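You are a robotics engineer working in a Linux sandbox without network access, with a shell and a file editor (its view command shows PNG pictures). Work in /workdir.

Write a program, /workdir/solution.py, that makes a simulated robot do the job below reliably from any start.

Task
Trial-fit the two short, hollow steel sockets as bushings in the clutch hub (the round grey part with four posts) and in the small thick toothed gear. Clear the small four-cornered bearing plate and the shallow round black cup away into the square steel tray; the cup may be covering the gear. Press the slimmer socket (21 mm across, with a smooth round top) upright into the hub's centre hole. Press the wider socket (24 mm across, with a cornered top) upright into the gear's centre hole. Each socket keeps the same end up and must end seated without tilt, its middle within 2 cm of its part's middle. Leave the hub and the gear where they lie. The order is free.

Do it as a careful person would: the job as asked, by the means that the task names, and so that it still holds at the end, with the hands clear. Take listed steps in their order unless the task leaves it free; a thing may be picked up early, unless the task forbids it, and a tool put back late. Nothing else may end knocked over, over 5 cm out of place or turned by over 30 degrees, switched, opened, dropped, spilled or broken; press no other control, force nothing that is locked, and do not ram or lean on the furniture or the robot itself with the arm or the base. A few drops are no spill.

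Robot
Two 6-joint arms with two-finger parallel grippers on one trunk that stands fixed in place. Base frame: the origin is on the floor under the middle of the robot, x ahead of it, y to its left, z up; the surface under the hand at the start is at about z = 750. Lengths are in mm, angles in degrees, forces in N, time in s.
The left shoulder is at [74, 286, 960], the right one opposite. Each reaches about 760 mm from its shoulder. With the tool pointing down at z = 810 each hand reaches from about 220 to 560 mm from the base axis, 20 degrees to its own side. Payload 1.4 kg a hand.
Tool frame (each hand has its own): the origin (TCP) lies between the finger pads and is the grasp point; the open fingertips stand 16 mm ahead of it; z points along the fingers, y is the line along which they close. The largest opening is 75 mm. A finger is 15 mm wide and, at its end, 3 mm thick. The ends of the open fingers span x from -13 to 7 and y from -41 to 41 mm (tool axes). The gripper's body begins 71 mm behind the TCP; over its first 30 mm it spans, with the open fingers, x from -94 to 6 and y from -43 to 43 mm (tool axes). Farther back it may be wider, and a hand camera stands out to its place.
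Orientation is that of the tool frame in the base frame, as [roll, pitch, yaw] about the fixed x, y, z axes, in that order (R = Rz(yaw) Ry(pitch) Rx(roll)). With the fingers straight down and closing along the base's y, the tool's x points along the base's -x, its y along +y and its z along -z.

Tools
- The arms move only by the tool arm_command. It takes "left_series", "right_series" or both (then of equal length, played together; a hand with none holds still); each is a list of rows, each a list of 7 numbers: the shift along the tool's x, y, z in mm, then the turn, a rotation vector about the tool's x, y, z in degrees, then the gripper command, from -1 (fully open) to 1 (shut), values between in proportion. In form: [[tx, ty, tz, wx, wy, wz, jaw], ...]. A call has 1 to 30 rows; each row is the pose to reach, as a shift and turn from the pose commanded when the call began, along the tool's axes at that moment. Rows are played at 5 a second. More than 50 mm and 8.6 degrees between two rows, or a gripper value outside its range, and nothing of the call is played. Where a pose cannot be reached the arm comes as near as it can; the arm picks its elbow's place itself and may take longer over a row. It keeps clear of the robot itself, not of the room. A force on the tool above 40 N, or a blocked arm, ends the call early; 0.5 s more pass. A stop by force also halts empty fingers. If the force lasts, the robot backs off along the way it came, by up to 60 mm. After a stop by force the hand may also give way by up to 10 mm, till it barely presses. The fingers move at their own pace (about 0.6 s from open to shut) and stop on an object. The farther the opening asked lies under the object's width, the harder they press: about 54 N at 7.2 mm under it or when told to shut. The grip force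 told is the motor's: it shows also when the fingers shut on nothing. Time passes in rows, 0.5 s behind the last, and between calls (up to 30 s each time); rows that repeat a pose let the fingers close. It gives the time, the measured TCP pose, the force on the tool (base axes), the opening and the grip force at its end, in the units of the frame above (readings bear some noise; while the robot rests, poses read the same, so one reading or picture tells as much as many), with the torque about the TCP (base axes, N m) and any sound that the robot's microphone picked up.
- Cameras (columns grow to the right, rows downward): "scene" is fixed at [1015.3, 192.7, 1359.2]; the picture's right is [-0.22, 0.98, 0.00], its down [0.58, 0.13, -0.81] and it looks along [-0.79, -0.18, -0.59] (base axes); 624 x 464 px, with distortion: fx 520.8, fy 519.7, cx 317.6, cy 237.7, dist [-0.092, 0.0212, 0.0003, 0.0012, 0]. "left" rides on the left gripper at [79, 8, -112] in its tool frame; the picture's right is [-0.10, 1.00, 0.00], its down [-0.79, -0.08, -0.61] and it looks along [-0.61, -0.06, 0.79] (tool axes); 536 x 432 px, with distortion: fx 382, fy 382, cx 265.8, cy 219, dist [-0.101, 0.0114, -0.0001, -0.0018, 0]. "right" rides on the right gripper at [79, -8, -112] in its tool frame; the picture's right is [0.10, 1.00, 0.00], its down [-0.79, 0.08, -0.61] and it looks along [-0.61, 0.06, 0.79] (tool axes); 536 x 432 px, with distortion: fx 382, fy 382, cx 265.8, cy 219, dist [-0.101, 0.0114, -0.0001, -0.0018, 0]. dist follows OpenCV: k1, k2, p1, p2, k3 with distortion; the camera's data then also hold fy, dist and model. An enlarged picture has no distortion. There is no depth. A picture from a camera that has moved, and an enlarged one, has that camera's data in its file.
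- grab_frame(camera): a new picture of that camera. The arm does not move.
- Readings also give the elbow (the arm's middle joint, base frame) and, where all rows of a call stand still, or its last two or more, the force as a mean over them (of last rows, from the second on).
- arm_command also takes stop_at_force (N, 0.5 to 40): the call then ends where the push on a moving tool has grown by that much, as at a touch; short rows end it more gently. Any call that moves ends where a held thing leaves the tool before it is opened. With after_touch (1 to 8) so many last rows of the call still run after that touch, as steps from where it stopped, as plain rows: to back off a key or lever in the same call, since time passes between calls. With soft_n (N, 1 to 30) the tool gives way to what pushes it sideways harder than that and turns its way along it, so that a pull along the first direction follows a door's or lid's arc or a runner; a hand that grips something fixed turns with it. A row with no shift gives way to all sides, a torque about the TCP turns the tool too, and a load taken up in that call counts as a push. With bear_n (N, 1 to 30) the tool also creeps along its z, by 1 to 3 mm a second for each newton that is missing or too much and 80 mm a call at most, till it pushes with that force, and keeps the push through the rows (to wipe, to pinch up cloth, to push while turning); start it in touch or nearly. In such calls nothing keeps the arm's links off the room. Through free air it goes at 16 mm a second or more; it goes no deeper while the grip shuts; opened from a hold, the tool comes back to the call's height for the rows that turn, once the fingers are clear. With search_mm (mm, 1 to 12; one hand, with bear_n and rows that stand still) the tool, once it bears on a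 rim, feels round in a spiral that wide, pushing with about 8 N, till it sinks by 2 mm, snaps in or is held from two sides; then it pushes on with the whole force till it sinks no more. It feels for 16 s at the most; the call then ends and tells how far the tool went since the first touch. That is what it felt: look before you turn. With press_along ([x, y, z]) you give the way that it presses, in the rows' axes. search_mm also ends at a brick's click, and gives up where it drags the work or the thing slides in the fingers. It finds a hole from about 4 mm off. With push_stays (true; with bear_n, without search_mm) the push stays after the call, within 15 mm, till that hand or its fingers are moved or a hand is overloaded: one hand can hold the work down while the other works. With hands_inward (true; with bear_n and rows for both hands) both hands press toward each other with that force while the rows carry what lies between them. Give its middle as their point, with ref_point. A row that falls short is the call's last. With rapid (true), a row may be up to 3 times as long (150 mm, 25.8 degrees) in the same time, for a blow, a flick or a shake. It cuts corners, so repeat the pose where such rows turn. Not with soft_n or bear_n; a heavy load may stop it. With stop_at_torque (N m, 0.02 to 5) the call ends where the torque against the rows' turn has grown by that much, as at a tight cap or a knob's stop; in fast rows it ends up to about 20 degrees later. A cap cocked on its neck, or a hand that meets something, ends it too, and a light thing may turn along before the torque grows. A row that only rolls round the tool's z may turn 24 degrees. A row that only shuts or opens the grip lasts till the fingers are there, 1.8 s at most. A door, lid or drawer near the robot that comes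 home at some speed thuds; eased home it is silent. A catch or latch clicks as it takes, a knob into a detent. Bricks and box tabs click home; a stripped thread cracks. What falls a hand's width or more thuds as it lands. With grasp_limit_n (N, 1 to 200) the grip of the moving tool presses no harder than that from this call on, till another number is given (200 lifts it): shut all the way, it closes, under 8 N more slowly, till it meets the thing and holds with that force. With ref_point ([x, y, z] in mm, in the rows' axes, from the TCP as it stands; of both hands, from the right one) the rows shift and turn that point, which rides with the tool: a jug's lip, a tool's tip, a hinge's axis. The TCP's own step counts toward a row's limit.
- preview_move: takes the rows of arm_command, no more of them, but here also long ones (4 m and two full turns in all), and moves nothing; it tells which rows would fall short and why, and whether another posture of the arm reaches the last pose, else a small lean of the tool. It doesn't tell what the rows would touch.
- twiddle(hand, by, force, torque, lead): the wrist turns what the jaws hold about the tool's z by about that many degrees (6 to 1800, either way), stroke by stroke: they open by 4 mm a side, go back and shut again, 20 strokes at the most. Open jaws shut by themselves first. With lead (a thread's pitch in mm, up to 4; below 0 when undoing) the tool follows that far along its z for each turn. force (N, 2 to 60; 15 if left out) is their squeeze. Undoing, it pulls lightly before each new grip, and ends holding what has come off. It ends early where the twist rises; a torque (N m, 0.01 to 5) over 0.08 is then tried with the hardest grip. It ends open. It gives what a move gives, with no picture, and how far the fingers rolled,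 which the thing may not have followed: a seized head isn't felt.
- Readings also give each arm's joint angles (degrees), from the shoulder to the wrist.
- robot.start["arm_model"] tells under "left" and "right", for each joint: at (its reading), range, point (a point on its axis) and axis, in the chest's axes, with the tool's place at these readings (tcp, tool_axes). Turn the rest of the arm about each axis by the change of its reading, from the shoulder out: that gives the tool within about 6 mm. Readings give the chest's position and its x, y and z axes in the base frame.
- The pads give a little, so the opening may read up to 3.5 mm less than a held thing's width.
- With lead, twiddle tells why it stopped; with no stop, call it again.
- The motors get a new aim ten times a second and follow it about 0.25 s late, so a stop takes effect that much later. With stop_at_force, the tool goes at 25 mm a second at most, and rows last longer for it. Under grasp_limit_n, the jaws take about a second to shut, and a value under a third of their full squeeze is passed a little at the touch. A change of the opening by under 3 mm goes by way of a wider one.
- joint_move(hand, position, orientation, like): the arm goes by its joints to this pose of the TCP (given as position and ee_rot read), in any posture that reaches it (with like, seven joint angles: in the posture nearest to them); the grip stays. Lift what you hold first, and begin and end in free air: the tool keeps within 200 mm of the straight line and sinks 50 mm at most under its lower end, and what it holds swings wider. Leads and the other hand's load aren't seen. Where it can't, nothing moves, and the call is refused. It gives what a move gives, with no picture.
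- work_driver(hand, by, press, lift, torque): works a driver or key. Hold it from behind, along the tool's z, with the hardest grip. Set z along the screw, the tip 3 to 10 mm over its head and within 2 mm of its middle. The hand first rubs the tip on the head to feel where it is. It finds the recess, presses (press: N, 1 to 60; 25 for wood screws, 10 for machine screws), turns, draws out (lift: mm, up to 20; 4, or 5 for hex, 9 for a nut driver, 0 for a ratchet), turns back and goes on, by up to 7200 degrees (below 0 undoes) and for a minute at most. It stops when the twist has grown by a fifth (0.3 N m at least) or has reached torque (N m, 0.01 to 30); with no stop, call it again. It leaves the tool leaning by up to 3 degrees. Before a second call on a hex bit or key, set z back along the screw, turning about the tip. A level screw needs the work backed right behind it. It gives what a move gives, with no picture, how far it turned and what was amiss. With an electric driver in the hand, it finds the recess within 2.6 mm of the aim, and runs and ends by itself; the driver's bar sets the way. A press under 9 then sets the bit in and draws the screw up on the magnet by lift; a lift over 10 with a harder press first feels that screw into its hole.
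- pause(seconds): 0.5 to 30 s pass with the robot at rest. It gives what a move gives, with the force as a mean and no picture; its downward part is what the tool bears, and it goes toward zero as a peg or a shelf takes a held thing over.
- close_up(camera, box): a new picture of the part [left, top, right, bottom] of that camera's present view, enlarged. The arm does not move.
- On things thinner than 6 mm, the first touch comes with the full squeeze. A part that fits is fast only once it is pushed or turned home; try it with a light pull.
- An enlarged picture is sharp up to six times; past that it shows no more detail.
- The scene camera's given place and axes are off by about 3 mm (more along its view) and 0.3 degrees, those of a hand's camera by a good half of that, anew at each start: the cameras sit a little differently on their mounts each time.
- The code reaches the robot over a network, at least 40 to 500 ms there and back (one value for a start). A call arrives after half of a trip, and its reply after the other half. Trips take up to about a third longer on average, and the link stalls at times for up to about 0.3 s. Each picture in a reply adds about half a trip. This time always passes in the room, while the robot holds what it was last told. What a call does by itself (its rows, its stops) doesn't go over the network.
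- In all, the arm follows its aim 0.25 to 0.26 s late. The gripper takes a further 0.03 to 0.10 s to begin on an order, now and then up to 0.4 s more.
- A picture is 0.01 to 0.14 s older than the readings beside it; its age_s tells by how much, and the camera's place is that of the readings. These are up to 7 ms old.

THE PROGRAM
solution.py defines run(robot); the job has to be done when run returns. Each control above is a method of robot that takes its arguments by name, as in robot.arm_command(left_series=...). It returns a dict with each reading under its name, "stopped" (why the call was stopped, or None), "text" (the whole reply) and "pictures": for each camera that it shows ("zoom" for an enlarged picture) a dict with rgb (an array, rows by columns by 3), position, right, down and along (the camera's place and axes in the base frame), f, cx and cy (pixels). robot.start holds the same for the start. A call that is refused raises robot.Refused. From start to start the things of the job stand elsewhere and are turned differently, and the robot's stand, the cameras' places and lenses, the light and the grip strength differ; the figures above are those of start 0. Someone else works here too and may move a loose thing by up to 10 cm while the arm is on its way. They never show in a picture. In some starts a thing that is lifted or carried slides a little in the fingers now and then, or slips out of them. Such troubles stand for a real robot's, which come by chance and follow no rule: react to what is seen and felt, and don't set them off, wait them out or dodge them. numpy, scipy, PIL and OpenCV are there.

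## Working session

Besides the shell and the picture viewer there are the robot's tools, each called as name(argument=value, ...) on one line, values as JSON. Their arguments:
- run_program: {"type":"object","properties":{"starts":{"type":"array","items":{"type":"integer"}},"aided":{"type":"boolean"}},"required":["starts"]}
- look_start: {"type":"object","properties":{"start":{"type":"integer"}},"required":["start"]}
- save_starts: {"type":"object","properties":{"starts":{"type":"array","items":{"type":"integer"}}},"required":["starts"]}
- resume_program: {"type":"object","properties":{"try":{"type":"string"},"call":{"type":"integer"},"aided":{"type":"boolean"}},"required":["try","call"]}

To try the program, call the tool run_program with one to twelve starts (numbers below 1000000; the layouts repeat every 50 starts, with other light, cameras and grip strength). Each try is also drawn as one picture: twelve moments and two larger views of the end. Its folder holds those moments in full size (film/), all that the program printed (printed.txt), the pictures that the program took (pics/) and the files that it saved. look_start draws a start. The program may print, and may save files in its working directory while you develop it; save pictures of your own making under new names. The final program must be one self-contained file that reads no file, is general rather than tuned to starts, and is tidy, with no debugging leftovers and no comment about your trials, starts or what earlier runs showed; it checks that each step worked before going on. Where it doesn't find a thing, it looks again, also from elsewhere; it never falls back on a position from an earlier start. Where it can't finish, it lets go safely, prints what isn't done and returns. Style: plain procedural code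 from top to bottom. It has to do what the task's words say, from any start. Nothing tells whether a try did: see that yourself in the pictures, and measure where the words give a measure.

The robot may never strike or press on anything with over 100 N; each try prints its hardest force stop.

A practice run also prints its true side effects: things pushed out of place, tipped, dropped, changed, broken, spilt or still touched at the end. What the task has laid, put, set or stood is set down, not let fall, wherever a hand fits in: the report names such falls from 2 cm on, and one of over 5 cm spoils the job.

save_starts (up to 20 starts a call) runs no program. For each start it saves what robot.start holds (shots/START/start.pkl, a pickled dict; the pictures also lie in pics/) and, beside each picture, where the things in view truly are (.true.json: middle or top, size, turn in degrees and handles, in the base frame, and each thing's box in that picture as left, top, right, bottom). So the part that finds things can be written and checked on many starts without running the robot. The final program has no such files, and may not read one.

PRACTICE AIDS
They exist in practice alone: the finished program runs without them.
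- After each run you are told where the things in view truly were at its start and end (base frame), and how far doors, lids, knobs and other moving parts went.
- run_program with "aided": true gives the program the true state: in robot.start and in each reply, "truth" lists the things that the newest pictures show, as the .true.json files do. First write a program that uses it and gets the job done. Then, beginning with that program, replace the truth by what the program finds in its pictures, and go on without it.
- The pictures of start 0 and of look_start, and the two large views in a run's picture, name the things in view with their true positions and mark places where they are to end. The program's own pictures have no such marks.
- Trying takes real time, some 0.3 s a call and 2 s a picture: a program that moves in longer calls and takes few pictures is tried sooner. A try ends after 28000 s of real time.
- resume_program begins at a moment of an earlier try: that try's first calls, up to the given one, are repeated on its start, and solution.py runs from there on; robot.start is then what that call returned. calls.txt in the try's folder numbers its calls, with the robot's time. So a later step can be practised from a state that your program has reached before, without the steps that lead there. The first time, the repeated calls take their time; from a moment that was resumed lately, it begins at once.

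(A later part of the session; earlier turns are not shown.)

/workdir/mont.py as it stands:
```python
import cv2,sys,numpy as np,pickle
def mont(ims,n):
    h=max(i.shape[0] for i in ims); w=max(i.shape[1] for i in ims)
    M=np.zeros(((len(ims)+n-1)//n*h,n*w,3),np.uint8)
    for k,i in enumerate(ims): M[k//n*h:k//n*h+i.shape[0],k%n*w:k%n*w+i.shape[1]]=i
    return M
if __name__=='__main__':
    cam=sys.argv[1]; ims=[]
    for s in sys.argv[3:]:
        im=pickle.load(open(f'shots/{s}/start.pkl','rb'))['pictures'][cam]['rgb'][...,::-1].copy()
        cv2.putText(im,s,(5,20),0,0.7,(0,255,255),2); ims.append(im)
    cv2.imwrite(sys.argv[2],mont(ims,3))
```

View /workdir/v/a.png

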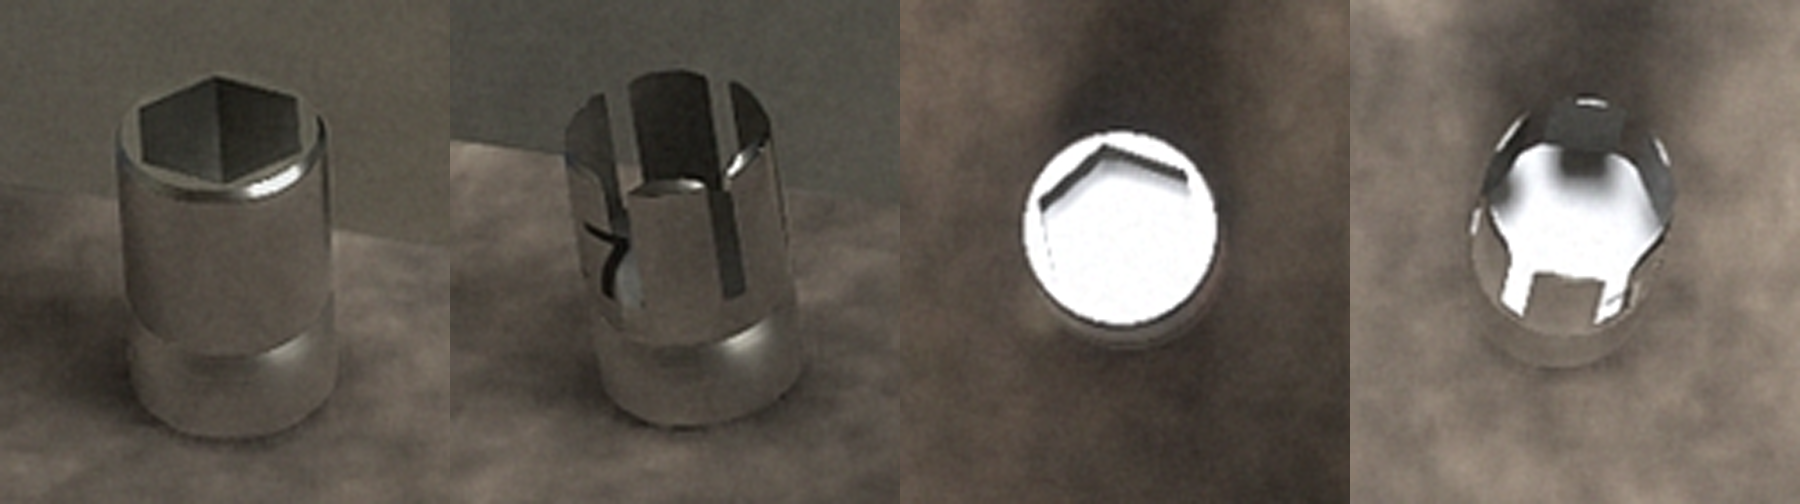

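View /workdir/v/b.png

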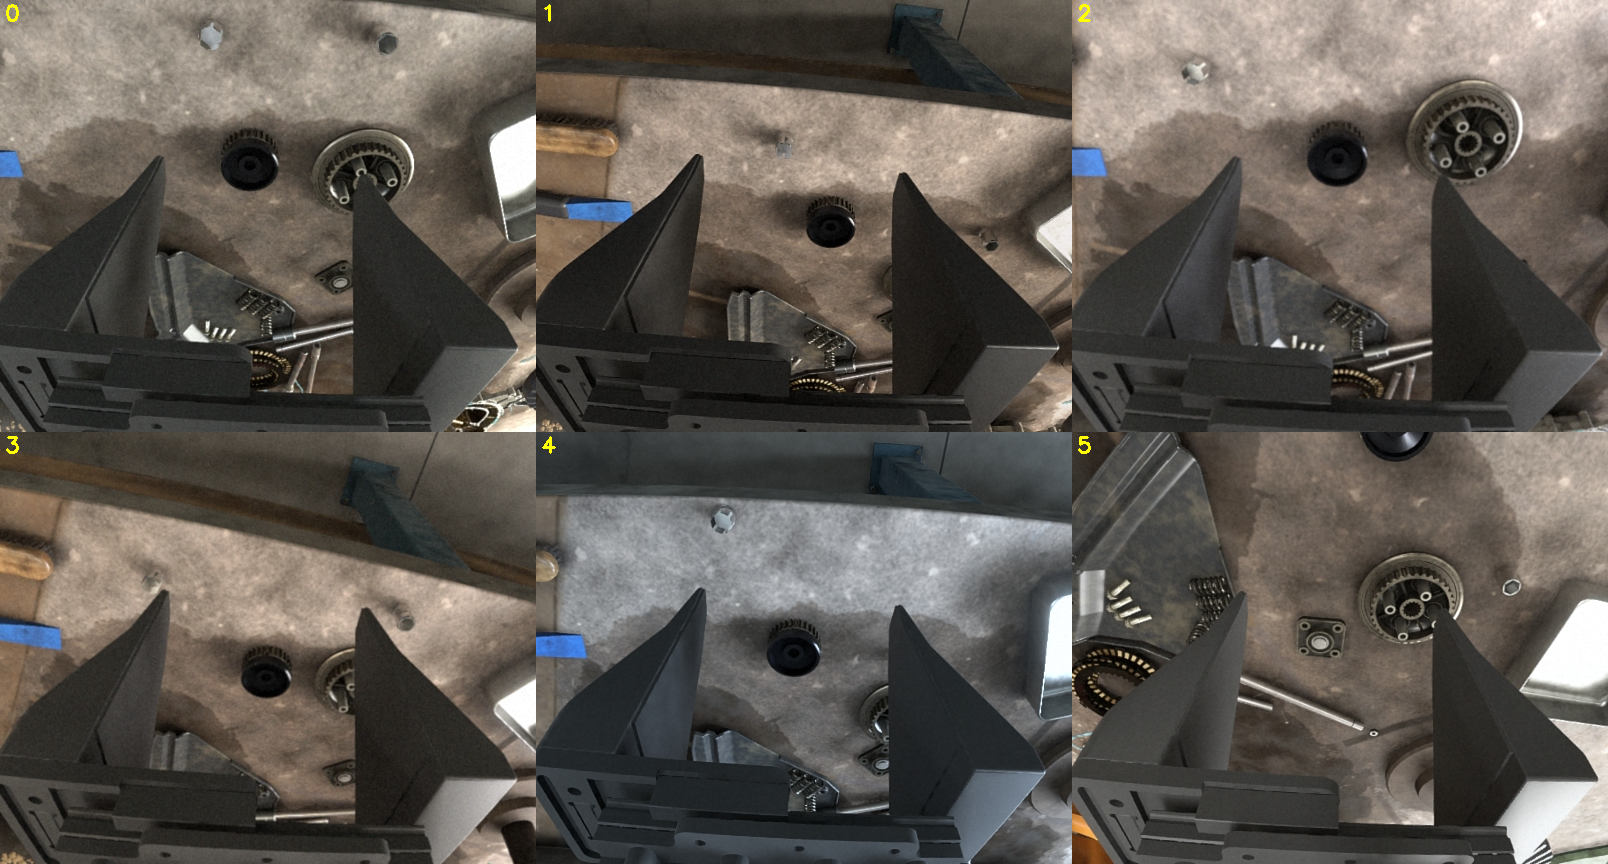

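View /workdir/runs/004_start0/film.png

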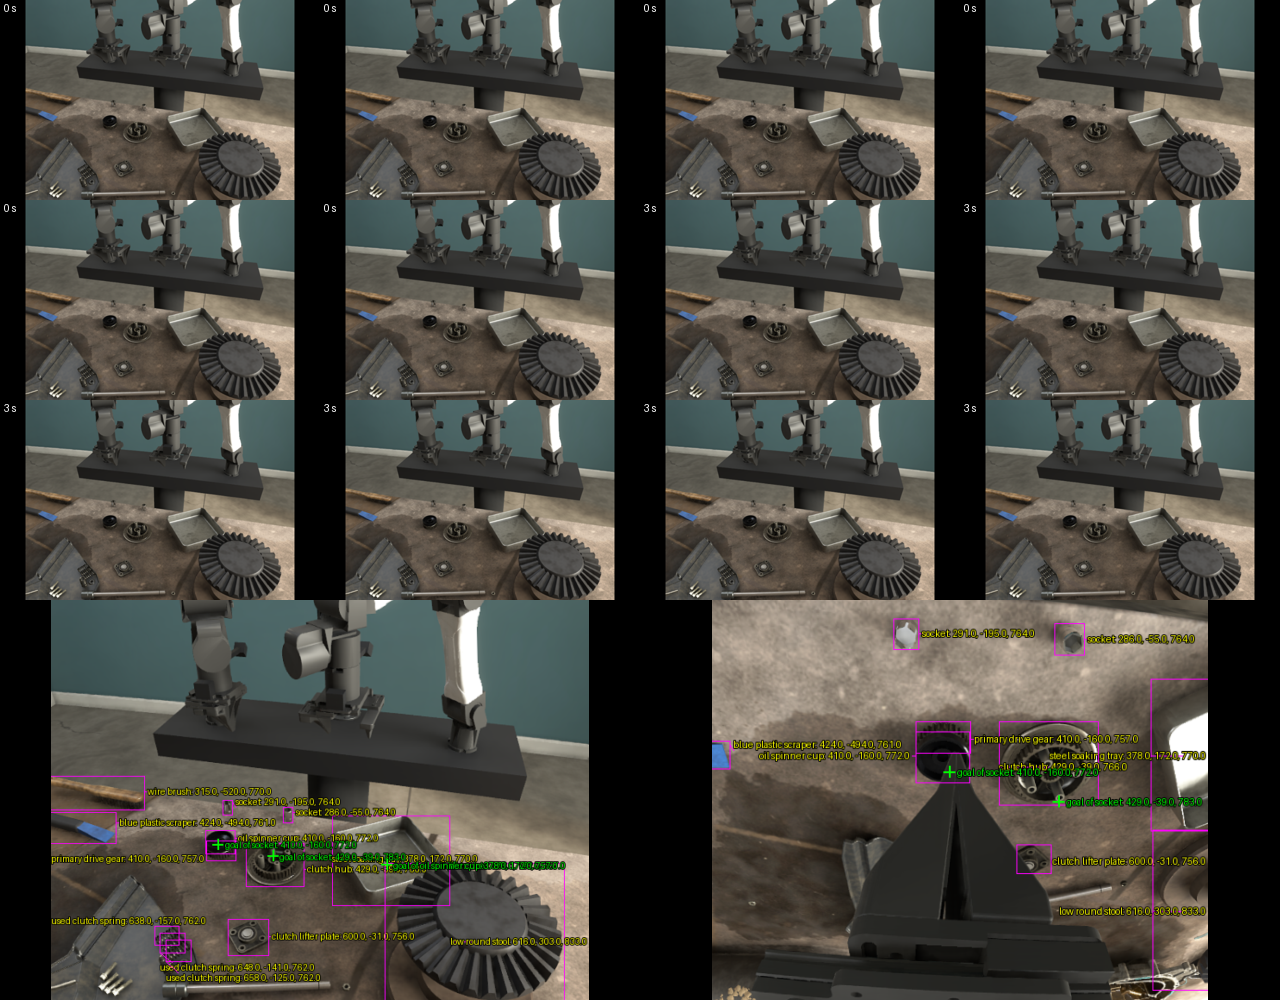

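```bash
cd /workdir; cat > kin.py <<'E'
import numpy as np, pickle, cv2
from scipy.spatial.transform import Rotation as Rot
M=pickle.load(open('shots/0/start.pkl','rb'))['arm_model']
def rod(v): return cv2.Rodrigues(np.asarray(v,float))[0]
def fk(h,q):
    m=M[h]; R=np.eye(3); t=np.zeros(3); P=[];A=[]
    for i in range(7):
        a=np.array(m['axis'][i]); p=np.array(m['point'][i])
        P.append(R@p+t); A.append(R@a)
        Q=rod(a*np.radians(q[i]-m['at'][i])); t=t+R@(p-Q@p); R=R@Q
    return R@m['tcp']+t+[0,0,960], R@np.array(m['tool_axes']).T, np.array(P)+[0,0,960], np.array(A)
def att(az,t):
    return rod([0,0,np.radians(az)])@rod([0,-np.radians(t),0])@np.diag([-1.,1,-1])
def ik(h,p,R,q0=None):
    m=M[h]; rg=np.array(m['range']); q=np.array(m['at'] if q0 is None else q0,float)
    for it in range(80):
        x,Q,P,A=fk(h,q)
        e=np.r_[p-x,200*cv2.Rodrigues(R@Q.T)[0].ravel()]
        if np.linalg.norm(e)<0.2: break
        J=np.vstack([np.cross(A,x-P).T,200*A.T])
        d=np.degrees(J.T@np.linalg.solve(J@J.T+100*np.eye(6),e)); d*=min(1,20/abs(d).max())
        q=np.clip(q+d,rg[:,0],rg[:,1])
    return q,np.linalg.norm(e)
if __name__=='__main__':
    print(fk('left',M['left']['at'])[:2]); print(att(0,30))
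    for z in (770,790,850,900):
      print('z',z)
      for t in (-25,-15,0,10,20,30,40,50):
        row=[]
        for az in (0,20,45,70,90,110,130):
            best=0; q=None; lo=0
            for r in range(200,760,5):
                q2,e=ik('left',np.array([60+r,300,z]),att(az,t),q)
                if e<0.5:
                    best=r; q=q2; lo=lo or r
                elif best: break
            row.append(f'{lo}-{best}')
        print(t,row)
    print(ik('left',np.array([60+660,300,770]),att(0,45)))
E
time python3 kin.py
```

```text
(array([265.9,  60.4, 982.1]), array([[-1.000e+00,  9.000e-04,  9.000e-04],
       [ 9.000e-04,  9.999e-01, -1.140e-02],
       [-1.000e-03, -1.140e-02, -9.999e-01]]))
[[-0.8660254  0.         0.5      ]
 [ 0.         1.         0.       ]
 [-0.5        0.        -0.8660254]]
z 770
-25 ['200-375', '200-385', '200-415', '200-465', '200-515', '200-565', '200-405']
-15 ['200-425', '200-430', '200-455', '200-490', '200-525', '200-560', '200-345']
0 ['200-490', '200-490', '200-500', '200-515', '200-530', '200-545', '0-0']
10 ['200-530', '200-530', '200-530', '200-530', '200-530', '200-530', '0-0']
20 ['200-575', '200-570', '200-560', '200-545', '200-530', '200-515', '0-0']
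30 ['200-615', '200-610', '200-590', '200-555', '200-525', '485-495', '0-0']
40 ['225-655', '215-650', '200-620', '200-565', '200-520', '0-0', '0-0']
50 ['265-690', '250-680', '200-645', '200-575', '290-505', '0-0', '0-0']
z 790
-25 ['200-370', '200-380', '200-410', '200-465', '200-515', '200-565', '200-405']
-15 ['200-420', '200-425', '200-450', '200-485', '200-520', '200-560', '200-345']
0 ['200-485', '200-490', '200-500', '200-515', '200-530', '200-545', '0-0']
10 ['200-530', '200-530', '200-530', '200-530', '200-530', '200-530', '0-0']
20 ['200-570', '200-570', '200-560', '200-545', '200-530', '200-510', '0-0']
30 ['200-615', '200-610', '200-590', '200-555', '200-525', '485-490', '0-0']
40 ['215-655', '205-645', '200-615', '200-565', '200-515', '0-0', '0-0']
50 ['260-690', '245-680', '200-645', '200-575', '290-505', '0-0', '0-0']
z 850
-25 ['200-340', '200-350', '200-385', '200-445', '200-505', '200-560', '200-405']
-15 ['200-395', '200-405', '200-430', '200-470', '200-510', '200-550', '200-345']
0 ['200-475', '200-475', '200-485', '200-500', '200-515', '200-530', '0-0']
10 ['200-515', '200-515', '200-515', '200-515', '200-515', '200-515', '0-0']
20 ['200-560', '200-555', '200-545', '200-530', '200-515', '200-490', '0-0']
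30 ['200-600', '200-595', '200-575', '200-545', '200-510', '0-0', '0-0']
40 ['200-645', '200-635', '200-605', '200-555', '200-500', '0-0', '0-0']
50 ['210-685', '200-675', '200-635', '200-565', '290-485', '0-0', '0-0']
z 900
-25 ['200-300', '200-305', '200-345', '200-415', '200-485', '200-545', '200-405']
-15 ['200-365', '200-370', '200-400', '200-445', '200-490', '200-535', '200-345']
0 ['200-450', '200-455', '200-465', '200-480', '200-495', '200-510', '0-0']
10 ['200-500', '200-500', '200-500', '200-495', '200-495', '200-485', '0-0']
20 ['200-545', '200-540', '200-530', '200-515', '200-490', '200-460', '0-0']
30 ['200-590', '200-580', '200-560', '200-525', '200-485', '0-0', '0-0']
40 ['200-630', '200-625', '200-595', '200-540', '200-470', '0-0', '0-0']
50 ['200-675', '200-665', '200-625', '200-550', '290-450', '0-0', '0-0']
(array([-6.24032297e-03,  7.52273032e+01,  0.00000000e+00,  4.14277454e+01,
        1.83352537e+01,  8.99945692e+01, -6.76978601e-03]), np.float64(0.056966710197279724))
real	0m53.243s
user	0m53.141s
sys	0m0.126s
```

```bash
cd /workdir; mkdir -p dev; cat > dev/base0.py <<'E'
import numpy as np, cv2, pickle, time
from scipy.spatial.transform import Rotation
np.set_printoptions(precision=1,suppress=True,linewidth=200)
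S={}
def rod(v): return cv2.Rodrigues(np.radians(np.asarray(v,float)))[0]
def rotvec(R): return np.degrees(cv2.Rodrigues(R)[0].ravel())
def att(az,t): return rod([0,0,az])@rod([0,-t,0])@np.diag([-1.,1,-1])
def proj(p,X):
    R=np.array([p['right'],p['down'],p['along']]); c=(np.array(X,float)-p['position'])@R.T
    x,y=c[...,0]/c[...,2],c[...,1]/c[...,2]; k=p.get('dist',[0]*5); r2=x*x+y*y; g=1+k[0]*r2+k[1]*r2*r2
    return np.stack([p['f']*(x*g+2*k[2]*x*y+k[3]*(r2+2*x*x))+p['cx'], p.get('fy',p['f'])*(y*g+k[2]*(r2+2*y*y)+2*k[3]*x*y)+p['cy']],-1)
def pose(h):
    r=S['r']; return np.array(r[h+'_position']),Rotation.from_euler('xyz',r[h+'_ee_rot'],degrees=True).as_matrix()
def move(robot,goals,step=35,hold=1,**kw):
    n=1
    for h,(p,R,j) in goals.items():
        p0,R0=S['cmd'][h]; n=max(n,int(np.ceil(np.linalg.norm(p-p0)/step)),int(np.ceil(np.linalg.norm(rotvec(R0.T@R))/7)))
    a={}
    for h,(p,R,j) in goals.items():
        p0,R0=S['cmd'][h]; d=np.r_[R0.T@(p-p0),rotvec(R0.T@R)]
        a[h+'_series']=[[*map(float,d*min(1,k/n)),j] for k in range(1,n+1+hold)]
        S['cmd'][h]=(np.array(p,float),R)
    S['r']=robot.arm_command(**a,**kw)
    for h in goals:
        p,R=pose(h); pc,Rc=S['cmd'][h]
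        print('%.1f'%S['r']['clock'],h,'cmd',pc,'err',p-pc,rotvec(R@Rc.T),'F',S['r'][h+'_ft_force'],S['r'][h+'_joint angles'],S['r']['stopped'])
def init(robot):
    S['r']=robot.start; S['cmd']={h:pose(h) for h in('left','right')}
E
cat dev/base0.py - > solution.py <<'E'
def run(robot):
    init(robot); D={'start':robot.start}; t0=time.time()
    park={'left':(np.array([130,570,1010.]),att(70,0),-1),'right':(np.array([130,-570,1010.]),att(-70,0),-1)}
    mid={'left':(np.array([320,350,1010.]),att(10,0),-1),'right':(np.array([320,-350,1010.]),att(-10,0),-1)}
    move(robot,mid); move(robot,park)
    r=robot.grab_frame(camera='scene'); sc=r['pictures']['scene']; D['scene']=sc; D['truth']=r['truth']
    D['tiles']=[]
    for i in range(4):
        for j in range(4):
            x=i*(624-178)/3; y=j*(464-132)/3
            D['tiles'].append(robot.close_up(camera='scene',box=[x,y,x+178,y+132])['pictures']['zoom'])
    print('time',time.time()-t0)
    T={}
    for t in D['truth']:
        n=t['name']
        if n=='socket': n+=str(int(t['size'][0]))
        T[n]=t
    D['close']={}; D['hand']=[]
    for n in('clutch lifter plate','socket21','socket24','clutch hub','oil spinner cup'):
        cx,cy=proj(sc,T[n]['centre'])
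        D['close'][n]=robot.close_up(camera='scene',box=[max(0,cx-50),max(0,cy-37),min(624,cx+50),min(464,cy+37)])['pictures']['zoom']
    for h,by in(('left',300),('right',-300)):
        move(robot,{h:mid[h]})
        for jaw in (1,-0.4,-1):
            move(robot,{h:(*mid[h][:2],jaw)},hold=3)
            D['hand'].append(dict(h=h,n='jaw',r=S['r'],p=robot.grab_frame(camera=h)['pictures'][h],z=robot.close_up(camera=h,box=[140,80,400,290])['pictures']['zoom']))
        for n in('socket21','socket24','clutch hub','oil spinner cup','clutch lifter plate'):
            c=np.array(T[n]['centre'])
            if (c[1]>0)!=(h=='left'): continue
            d=c[:2]-[60,by]; rr=np.linalg.norm(d); az=np.degrees(np.arctan2(d[1],d[0])); t=float(np.clip((rr-450)/4.2,0,35))
            if rr>600: c[:2]-=d/rr*(rr-600)
            R=att(az,t)
            for up in (110,50):
                move(robot,{h:(np.r_[c[:2],775]-R[:,2]*up,R,-1)})
                D['hand'].append(dict(h=h,n=n,r=S['r'],p=robot.grab_frame(camera=h)['pictures'][h]))
            move(robot,{h:(np.r_[c[:2],775]-R[:,2]*110,R,-1)})
        move(robot,{h:mid[h]}); move(robot,{h:park[h]})
    pickle.dump(D,open('data.pkl','wb'))
    print('time',time.time()-t0)
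E
```

```text
(no output)
```

run_program(starts=[1,5], aided=true)

```text
start 1: the program ran to its end; ended at 66 s after 73 calls; force stops 0; side effects: none; picture: runs/005_start1/film.png
truly, at the start (base frame, mm): clutch lifter plate middle [650.0, 69.0, 756.0], turned -90.0 degrees; steel soaking tray middle [408.0, 279.0, 770.0], turned -124.0 degrees; socket middle [464.0, 134.0, 764.0], turned 44.0 degrees; clutch hub middle [560.0, 80.0, 766.0], turned -90.0 degrees; oil spinner cup middle [460.0, -60.0, 772.0], turned -90.0 degrees; socket middle [364.0, -118.0, 764.0], turned -124.0 degrees; primary drive gear middle [460.0, -60.0, 757.0], turned -90.0 degrees; wire brush middle [365.0, -420.0, 770.0], turned 88.0 degrees; blue plastic scraper middle [474.0, -394.0, 761.0], turned 85.0 degrees
truly, at the end (base frame, mm): clutch lifter plate middle [650.0, 69.0, 756.0], turned -90.0 degrees; steel soaking tray middle [476.0, 279.0, 770.0], turned -121.0 degrees; socket middle [464.0, 134.0, 764.0], turned 44.0 degrees; clutch hub middle [560.0, 80.0, 766.0], turned -90.0 degrees; oil spinner cup middle [460.0, -60.0, 772.0], turned -90.0 degrees; socket middle [364.0, -118.0, 764.0], turned -124.0 degrees; primary drive gear middle [460.0, -60.0, 757.0], turned -90.0 degrees; wire brush middle [365.0, -420.0, 770.0], turned 88.0 degrees; oily grey rag middle [390.0, -700.0, 758.0], its own corners [[451.0, -623.0, 751.0], [485.0, -712.0, 751.0], [361.0, -806.0, 751.0], [301.0, -689.0, 749.0]], 72% lying open; blue plastic scraper middle [474.0, -394.0, 761.0], turned 85.0 degrees
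20.8  97.3 876.3] err [ 2.8  0.  -1.9] [-0.4 -0.1  0.2] F [5.0, -1.9, 0.3] [23.6, 43.7, 0.0, 68.8, 44.3, 89.8, 0.1] None
31.2 left cmd [560.  104.3 865.1] err [-2.9 -0.6 -7.3] [ 0.1  0.8 -0.1] F [9.9, -4.5, -0.2] [21.5, 41.6, 0.0, 79.7, 24.5, 89.8, 0.0] None
32.7 left cmd [592.   91.7 816. ] err [-3.4  0.6  3.6] [-0.2 -0.  -0. ] F [-6.5, 1.8, -0.3] [21.4, 51.8, 0.0, 70.9, 22.3, 89.8, 0.1] None
34.2 left cmd [560.  104.3 865.1] err [ 0.9 -2.2 -2.8] [-0.3 -0.3 -0.1] F [5.1, -3.0, -0.2] [21.5, 41.3, 0.0, 79.6, 23.7, 89.8, 0.1] None
37.3 left cmd [ 320.  350. 1010.] err [ 1.9 -3.2 -5.3] [-0.3  0.5  0.1] F [1.2, 0.6, -1.7] [-10.2, 9.0, 0.0, 89.3, 82.2, 89.8, -0.1] None
39.9 left cmd [ 130.  570. 1010.] err [-0.4 -0.8  0.8] [ 0.2  0.2 -0.2] F [-1.0, -3.5, -2.3] [-74.6, 11.2, 0.0, 85.2, 83.4, 90.2, -4.8] None
42.6 right cmd [ 320. -350. 1010.] err [ 0.8 -1.   0.3] [ 0.1 -0.6 -0.1] F [-3.8, 0.4, -2.7] [-11.0, 8.0, 0.0, 89.0, 82.4, 89.8, -1.0] None
44.4 right cmd [ 320. -350. 1010.] err [ 0.5 -0.6  0.5] [ 0.2 -0.1  0. ] F [-3.0, 0.0, -1.7] [-11.0, 8.3, 0.0, 88.7, 82.9, 89.8, -0.9] None
47.7 right cmd [ 320. -350. 1010.] err [ 0.7 -0.9  0.5] [ 0.2 -0.2 -0.1] F [0.4, 0.0, -1.0] [-11.1, 8.3, 0.0, 88.7, 82.8, 89.8, -1.0] None
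50.0 right cmd [ 320. -350. 1010.] err [ 0.7 -1.   0.5] [ 0.2 -0.2 -0.1] F [0.1, 0.1, 0.2] [-11.1, 8.3, 0.0, 88.7, 82.8, 89.8, -1.0] None
52.9 right cmd [ 364. -118.  885.] err [-3.   0.2  0.8] [ 0.2 -0.1 -0.2] F [-3.9, -2.4, -0.3] [31.1, 29.7, 0.0, 88.5, 61.6, 89.9, 0.4] None
54.4 right cmd [ 364. -118.  825.] err [1.5 3.4 4.1] [ 0.4 -0.5 -0.1] F [0.3, 0.6, 2.0] [31.2, 34.7, 0.0, 94.3, 50.4, 89.9, 0.4] None
55.9 right cmd [ 364. -118.  885.] err [-1.1  0.2 -5.9] [-0.3  0.7 -0.2] F [0.2, -0.1, -1.1] [30.9, 31.3, 0.0, 87.8, 61.6, 89.9, 0.2] None
57.3 right cmd [453.5 -63.9 884.7] err [-0.1  1.   3.6] [ 0.3 -0.4 -0.2] F [-7.7, -4.3, -1.2] [31.0, 53.7, 0.0, 46.6, 75.3, 89.9, 0.2] None
58.8 right cmd [457.1 -61.8 824.9] err [0.9 1.6 6.3] [ 0.4 -0.4 -0.2] F [1.3, 0.1, 2.0] [31.0, 56.4, 0.0, 54.7, 64.4, 89.9, 0.2] None
60.3 right cmd [453.5 -63.9 884.7] err [ -3.7  -1.  -10.4] [-0.6  1.2 -0.2] F [0.6, -0.1, -1.1] [31.0, 55.0, 0.0, 47.7, 74.8, 89.9, 0.2] None
63.2 right cmd [ 320. -350. 1010.] err [ 1.6  1.4 -5.7] [-0.1  0.7  0. ] F [1.5, -0.7, -0.1] [-10.3, 9.1, 0.0, 89.4, 82.2, 90.2, -0.4] None
65.8 right cmd [ 130. -570. 1010.] err [1.  1.8 0.6] [-0.4 -0.   0.2] F [-0.3, 3.2, -1.5] [-74.4, 10.8, 0.0, 85.7, 83.1, 90.1, -4.6] None
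time 56.3753707408905

start 5: the program ran to its end; ended at 66 s after 73 calls; force stops 0; side effects: none; picture: runs/005_start5/film.png
truly, at the start (base frame, mm): clutch lifter plate middle [473.0, -375.0, 756.0], turned -135.0 degrees; steel soaking tray middle [460.0, -57.0, 770.0], turned 84.0 degrees; socket middle [373.0, -199.0, 764.0], turned 73.0 degrees; clutch hub middle [414.0, -286.0, 766.0], turned 43.0 degrees; oil spinner cup middle [247.0, -332.0, 772.0], turned -135.0 degrees; socket middle [227.0, -446.0, 764.0], turned 70.0 degrees; primary drive gear middle [247.0, -332.0, 757.0], turned -135.0 degrees; used clutch spring middle [411.0, -491.0, 762.0], turned -168.0 degrees; used clutch spring middle [429.0, -487.0, 762.0], turned -168.0 degrees; used clutch spring middle [448.0, -483.0, 762.0], turned -168.0 degrees; used clutch spring middle [469.0, -507.0, 770.0], turned -135.0 degrees; black side panel middle [427.0, -567.0, 762.0], turned -135.0 degrees; clutch flange bolt middle [425.0, -589.0, 757.0], turned 30.0 degrees; socket extension bar middle [563.0, -418.0, 763.0], turned -135.0 degrees; clutch flange bolt middle [464.0, -576.0, 758.0], turned 11.0 degrees; clutch flange bolt middle [444.0, -593.0, 757.0], turned 19.0 degrees
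truly, at the end (base frame, mm): clutch lifter plate middle [473.0, -375.0, 756.0], turned -135.0 degrees; steel soaking tray middle [460.0, -57.0, 770.0], turned 84.0 degrees; socket middle [373.0, -199.0, 764.0], turned 73.0 degrees; clutch hub middle [414.0, -286.0, 766.0], turned 43.0 degrees; oil spinner cup middle [247.0, -332.0, 772.0], turned -135.0 degrees; socket middle [227.0, -446.0, 764.0], turned 70.0 degrees; primary drive gear middle [247.0, -332.0, 757.0], turned -135.0 degrees; blue plastic scraper middle [21.0, -578.0, 761.0], turned 40.0 degrees; wire brush middle [-74.0, -520.0, 770.0], turned 43.0 degrees; small washer middle [254.0, -783.0, 751.0], turned -135.0 degrees; black side panel middle [427.0, -567.0, 762.0], turned -135.0 degrees; used clutch spring middle [411.0, -491.0, 762.0], turned -168.0 degrees; clutch flange bolt middle [425.0, -589.0, 757.0], turned 30.0 degrees; used clutch spring middle [429.0, -487.0, 762.0], turned -168.0 degrees; clutch flange bolt middle [444.0, -593.0, 757.0], turned 19.0 degrees; new friction plate middle [-59.0, -858.0, 760.0], turned -102.0 degrees
 320. -350. 1010.] err [-1.2  1.1  1.5] [ 0.2 -0.1 -0.1] F [-1.7, 0.3, -0.8] [-10.7, 7.9, 0.0, 88.9, 83.0, 89.8, -0.6] None
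37.0 right cmd [ 373. -199.  885.] err [-3.  -2.7  1.8] [ 0.1  0.4 -0.1] F [-3.4, -1.0, 0.2] [17.5, 24.5, 0.0, 96.1, 59.8, 89.8, -0.2] None
38.5 right cmd [ 373. -199.  825.] err [ 2.1 -0.5  5.3] [ 0.3 -0.3 -0.1] F [-1.1, 0.8, 1.9] [17.6, 29.6, 0.0, 102.2, 47.8, 89.8, -0.2] None
40.0 right cmd [ 373. -199.  885.] err [-2.9 -2.8 -5.7] [-0.1  0.9 -0.2] F [1.8, 0.7, -2.4] [17.5, 25.5, 0.0, 96.6, 58.8, 89.8, -0.2] None
42.7 right cmd [ 227. -446.  885.] err [-1.4 -1.5 -0.7] [-0.3  0.3 -0. ] F [-1.2, 2.2, -0.3] [-41.4, 3.0, 0.0, 123.8, 53.1, 90.4, -0.2] None
44.2 right cmd [ 227. -446.  825.] err [ 0.5 -3.5  4.1] [-0.7 -0.2  0.1] F [0.1, 0.1, 1.6] [-41.4, 9.5, 0.0, 130.9, 39.0, 90.4, -0.3] None
45.7 right cmd [ 227. -446.  885.] err [-2.7  0.8 -3. ] [0.  0.6 0.1] F [-0.8, 0.1, -2.1] [-41.2, 3.1, 0.0, 124.4, 53.0, 90.4, -0.1] None
48.2 right cmd [ 414. -286.  885.] err [0.8 0.3 2. ] [ 0.3 -0.2 -0.4] F [-5.1, 0.6, -0.4] [2.1, 30.4, 0.0, 87.3, 62.1, 89.7, 0.2] None
49.7 right cmd [ 414. -286.  825.] err [2.8 0.6 5.3] [ 0.3 -0.5 -0.3] F [0.3, -0.6, 1.5] [2.2, 34.7, 0.0, 94.0, 50.9, 89.7, 0.2] None
51.2 right cmd [ 414. -286.  885.] err [-1.7  0.6 -5.3] [ 0.3  0.7 -0.3] F [0.5, -0.5, -2.5] [2.2, 31.1, 0.0, 88.0, 61.7, 89.7, 0.2] None
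53.1 right cmd [ 247. -332.  885.] err [ 5.  -0.2 -1.1] [-0.2 -0.4 -0.1] F [3.1, 0.2, -0.3] [-9.5, -3.2, 0.0, 130.1, 52.7, 90.1, 0.3] None
54.6 right cmd [ 247. -332.  825.] err [2.8 0.  2.4] [-0.2 -0.7 -0.1] F [-0.9, 0.3, 1.3] [-9.6, 3.2, 0.0, 138.5, 37.6, 90.1, 0.2] None
56.2 right cmd [ 247. -332.  885.] err [-2.4 -1.  -3.8] [-0.   0.5 -0.1] F [-1.6, 1.6, -2.4] [-10.0, -3.7, 0.0, 131.3, 52.8, 90.1, -0.2] None
58.4 right cmd [ 473. -375.  885.] err [-0.1  0.4  2.8] [-0.1 -0.1  0.3] F [-7.2, 1.0, -0.9] [-10.2, 46.4, 0.0, 60.5, 73.0, 90.1, -0.2] None
60.0 right cmd [ 473. -375.  825.] err [2.  0.1 5.3] [-0.2 -0.5  0.3] F [0.4, 0.6, 1.7] [-10.2, 49.0, 0.0, 69.0, 61.5, 90.1, -0.2] None
61.5 right cmd [ 473. -375.  885.] err [-2.4  0.5 -6.7] [0.1 1.2 0.2] F [-0.6, 0.5, -1.6] [-10.2, 47.7, 0.0, 60.7, 72.9, 90.1, -0.2] None
63.5 right cmd [ 320. -350. 1010.] err [ 0.9  0.4 -2.6] [-0.2 -0.4 -0.1] F [3.6, 0.0, 1.5] [-10.6, 8.1, 0.0, 89.5, 82.0, 90.1, -0.5] None
66.2 right cmd [ 130. -570. 1010.] err [-0.5  0.2 -0.5] [-0.3  0.1  0.3] F [-0.2, 3.3, -1.8] [-74.7, 11.2, 0.0, 85.5, 83.1, 90.2, -5.0] None
time 57.5633339881897
```

```bash
cd /workdir; ls runs/005_start1; cat runs/005_start1/printed.txt
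```

```text
calls.txt
data.pkl
film
film.png
pics
printed.txt
solution.py
2.4 left cmd [ 320.  350. 1010.] err [-0.3 -0.2  0. ] [ 0.2 -0.3  0.2] F [-2.4, -0.4, -1.4] [-10.7, 8.0, 0.0, 89.1, 82.6, 90.2, -0.5] None
2.4 right cmd [ 320. -350. 1010.] err [0.1 2.4 1.5] [-0.3 -0.5  0.1] F [-3.4, 0.8, -1.7] [-10.2, 7.8, 0.0, 89.0, 82.7, 90.2, -0.3] None
5.1 left cmd [ 130.  570. 1010.] err [-2.2 -2.6 -2.5] [ 0.   0.1 -0.4] F [-1.3, -2.1, -1.0] [-74.9, 10.7, 0.0, 86.6, 82.7, 90.1, -5.2] None
5.1 right cmd [ 130. -570. 1010.] err [-1.6  1.1  0.7] [-0.2  0.   0.1] F [-0.9, 4.4, -2.3] [-74.8, 11.0, 0.0, 85.6, 83.3, 90.1, -5.0] None
time 11.702573537826538
12.7 left cmd [ 320.  350. 1010.] err [-3.5 -1.8 -1.2] [-0.1 -0.3 -0.2] F [-3.6, -1.1, -2.4] [-10.6, 7.2, 0.0, 90.3, 82.2, 89.8, -0.8] None
14.7 left cmd [ 320.  350. 1010.] err [-2.4 -1.2 -1.4] [-0.2 -0.  -0.1] F [-2.1, -0.7, -1.0] [-10.8, 7.7, 0.0, 89.9, 82.4, 89.8, -0.8] None
17.0 left cmd [ 320.  350. 1010.] err [-2.2 -1.6 -1.4] [-0.2 -0.  -0.1] F [-1.5, -0.6, -1.2] [-10.7, 7.7, 0.0, 89.8, 82.4, 89.8, -0.8] None
19.2 left cmd [ 320.  350. 1010.] err [-2.2 -1.7 -1.4] [-0.2 -0.  -0.1] F [-1.2, -0.2, -0.9] [-10.7, 7.7, 0.0, 89.8, 82.4, 89.8, -0.8] None
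22.3 left cmd [464. 134. 885.] err [-1.1 -0.3  4.5] [-0.4 -0.4  0.6] F [-6.4, 3.3, -1.2] [22.3, 51.1, 0.0, 51.6, 76.8, 89.8, 0.6] None
23.8 left cmd [464. 134. 825.] err [ 1.3 -0.4  7.2] [-0.4 -0.7  0.4] F [5.2, -2.6, 1.1] [22.2, 53.0, 0.0, 61.3, 65.0, 89.9, 0.3] None
25.3 left cmd [464. 134. 885.] err [-1.9  0.8 -7.2] [0.3 1.1 0.2] F [-1.7, 2.2, -3.1] [22.2, 53.2, 0.0, 50.8, 77.1, 89.9, 0.2] None
27.0 left cmd [520.8  97.3 876.3] err [-0.6  1.3 -6.5] [0.1 0.9 0.2] F [2.5, -0.1, 0.3] [23.5, 44.1, 0.0, 68.9, 44.9, 89.8, 0.1] None
28.5 left cmd [542.2  87.8 821.1] err [-2.9  1.8  3.9] [-0.2  0.2  0.2] F [-10.1, 5.9, 0.2] [23.6, 51.4, 0.0, 66.4, 39.5, 89.8, 0.2] None
29.9 left cmd [520.8  97.3 876.3] err [ 2.8  0.  -1.9] [-0.4 -0.1  0.2] F [5.0, -1.9, 0.3] [23.6, 43.7, 0.0, 68.8, 44.3, 89.8, 0.1] None
31.2 left cmd [560.  104.3 865.1] err [-2.9 -0.6 -7.3] [ 0.1  0.8 -0.1] F [9.9, -4.5, -0.2] [21.5, 41.6, 0.0, 79.7, 24.5, 89.8, 0.0] None
32.7 left cmd [592.   91.7 816. ] err [-3.4  0.6  3.6] [-0.2 -0.  -0. ] F [-6.5, 1.8, -0.3] [21.4, 51.8, 0.0, 70.9, 22.3, 89.8, 0.1] None
34.2 left cmd [560.  104.3 865.1] err [ 0.9 -2.2 -2.8] [-0.3 -0.3 -0.1] F [5.1, -3.0, -0.2] [21.5, 41.3, 0.0, 79.6, 23.7, 89.8, 0.1] None
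37.3 left cmd [ 320.  350. 1010.] err [ 1.9 -3.2 -5.3] [-0.3  0.5  0.1] F [1.2, 0.6, -1.7] [-10.2, 9.0, 0.0, 89.3, 82.2, 89.8, -0.1] None
39.9 left cmd [ 130.  570. 1010.] err [-0.4 -0.8  0.8] [ 0.2  0.2 -0.2] F [-1.0, -3.5, -2.3] [-74.6, 11.2, 0.0, 85.2, 83.4, 90.2, -4.8] None
42.6 right cmd [ 320. -350. 1010.] err [ 0.8 -1.   0.3] [ 0.1 -0.6 -0.1] F [-3.8, 0.4, -2.7] [-11.0, 8.0, 0.0, 89.0, 82.4, 89.8, -1.0] None
44.4 right cmd [ 320. -350. 1010.] err [ 0.5 -0.6  0.5] [ 0.2 -0.1  0. ] F [-3.0, 0.0, -1.7] [-11.0, 8.3, 0.0, 88.7, 82.9, 89.8, -0.9] None
47.7 right cmd [ 320. -350. 1010.] err [ 0.7 -0.9  0.5] [ 0.2 -0.2 -0.1] F [0.4, 0.0, -1.0] [-11.1, 8.3, 0.0, 88.7, 82.8, 89.8, -1.0] None
50.0 right cmd [ 320. -350. 1010.] err [ 0.7 -1.   0.5] [ 0.2 -0.2 -0.1] F [0.1, 0.1, 0.2] [-11.1, 8.3, 0.0, 88.7, 82.8, 89.8, -1.0] None
52.9 right cmd [ 364. -118.  885.] err [-3.   0.2  0.8] [ 0.2 -0.1 -0.2] F [-3.9, -2.4, -0.3] [31.1, 29.7, 0.0, 88.5, 61.6, 89.9, 0.4] None
54.4 right cmd [ 364. -118.  825.] err [1.5 3.4 4.1] [ 0.4 -0.5 -0.1] F [0.3, 0.6, 2.0] [31.2, 34.7, 0.0, 94.3, 50.4, 89.9, 0.4] None
55.9 right cmd [ 364. -118.  885.] err [-1.1  0.2 -5.9] [-0.3  0.7 -0.2] F [0.2, -0.1, -1.1] [30.9, 31.3, 0.0, 87.8, 61.6, 89.9, 0.2] None
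57.3 right cmd [453.5 -63.9 884.7] err [-0.1  1.   3.6] [ 0.3 -0.4 -0.2] F [-7.7, -4.3, -1.2] [31.0, 53.7, 0.0, 46.6, 75.3, 89.9, 0.2] None
58.8 right cmd [457.1 -61.8 824.9] err [0.9 1.6 6.3] [ 0.4 -0.4 -0.2] F [1.3, 0.1, 2.0] [31.0, 56.4, 0.0, 54.7, 64.4, 89.9, 0.2] None
60.3 right cmd [453.5 -63.9 884.7] err [ -3.7  -1.  -10.4] [-0.6  1.2 -0.2] F [0.6, -0.1, -1.1] [31.0, 55.0, 0.0, 47.7, 74.8, 89.9, 0.2] None
63.2 right cmd [ 320. -350. 1010.] err [ 1.6  1.4 -5.7] [-0.1  0.7  0. ] F [1.5, -0.7, -0.1] [-10.3, 9.1, 0.0, 89.4, 82.2, 90.2, -0.4] None
65.8 right cmd [ 130. -570. 1010.] err [1.  1.8 0.6] [-0.4 -0.   0.2] F [-0.3, 3.2, -1.5] [-74.4, 10.8, 0.0, 85.7, 83.1, 90.1, -4.6] None
time 56.3753707408905
```

```bash
cd /workdir; python3 -c "
import cv2,pickle
from mont import mont
D=pickle.load(open('runs/005_start1/data.pkl','rb'))
H=D['hand']
ims=[H[i]['z']['rgb'][...,::-1] for i in (0,1,2)]+[H[i]['p']['rgb'][...,::-1] for i in (3,4,6,8,13,15)]
cv2.imwrite('v/a.png',mont(ims,3))
"
```

```text
(no output)
```

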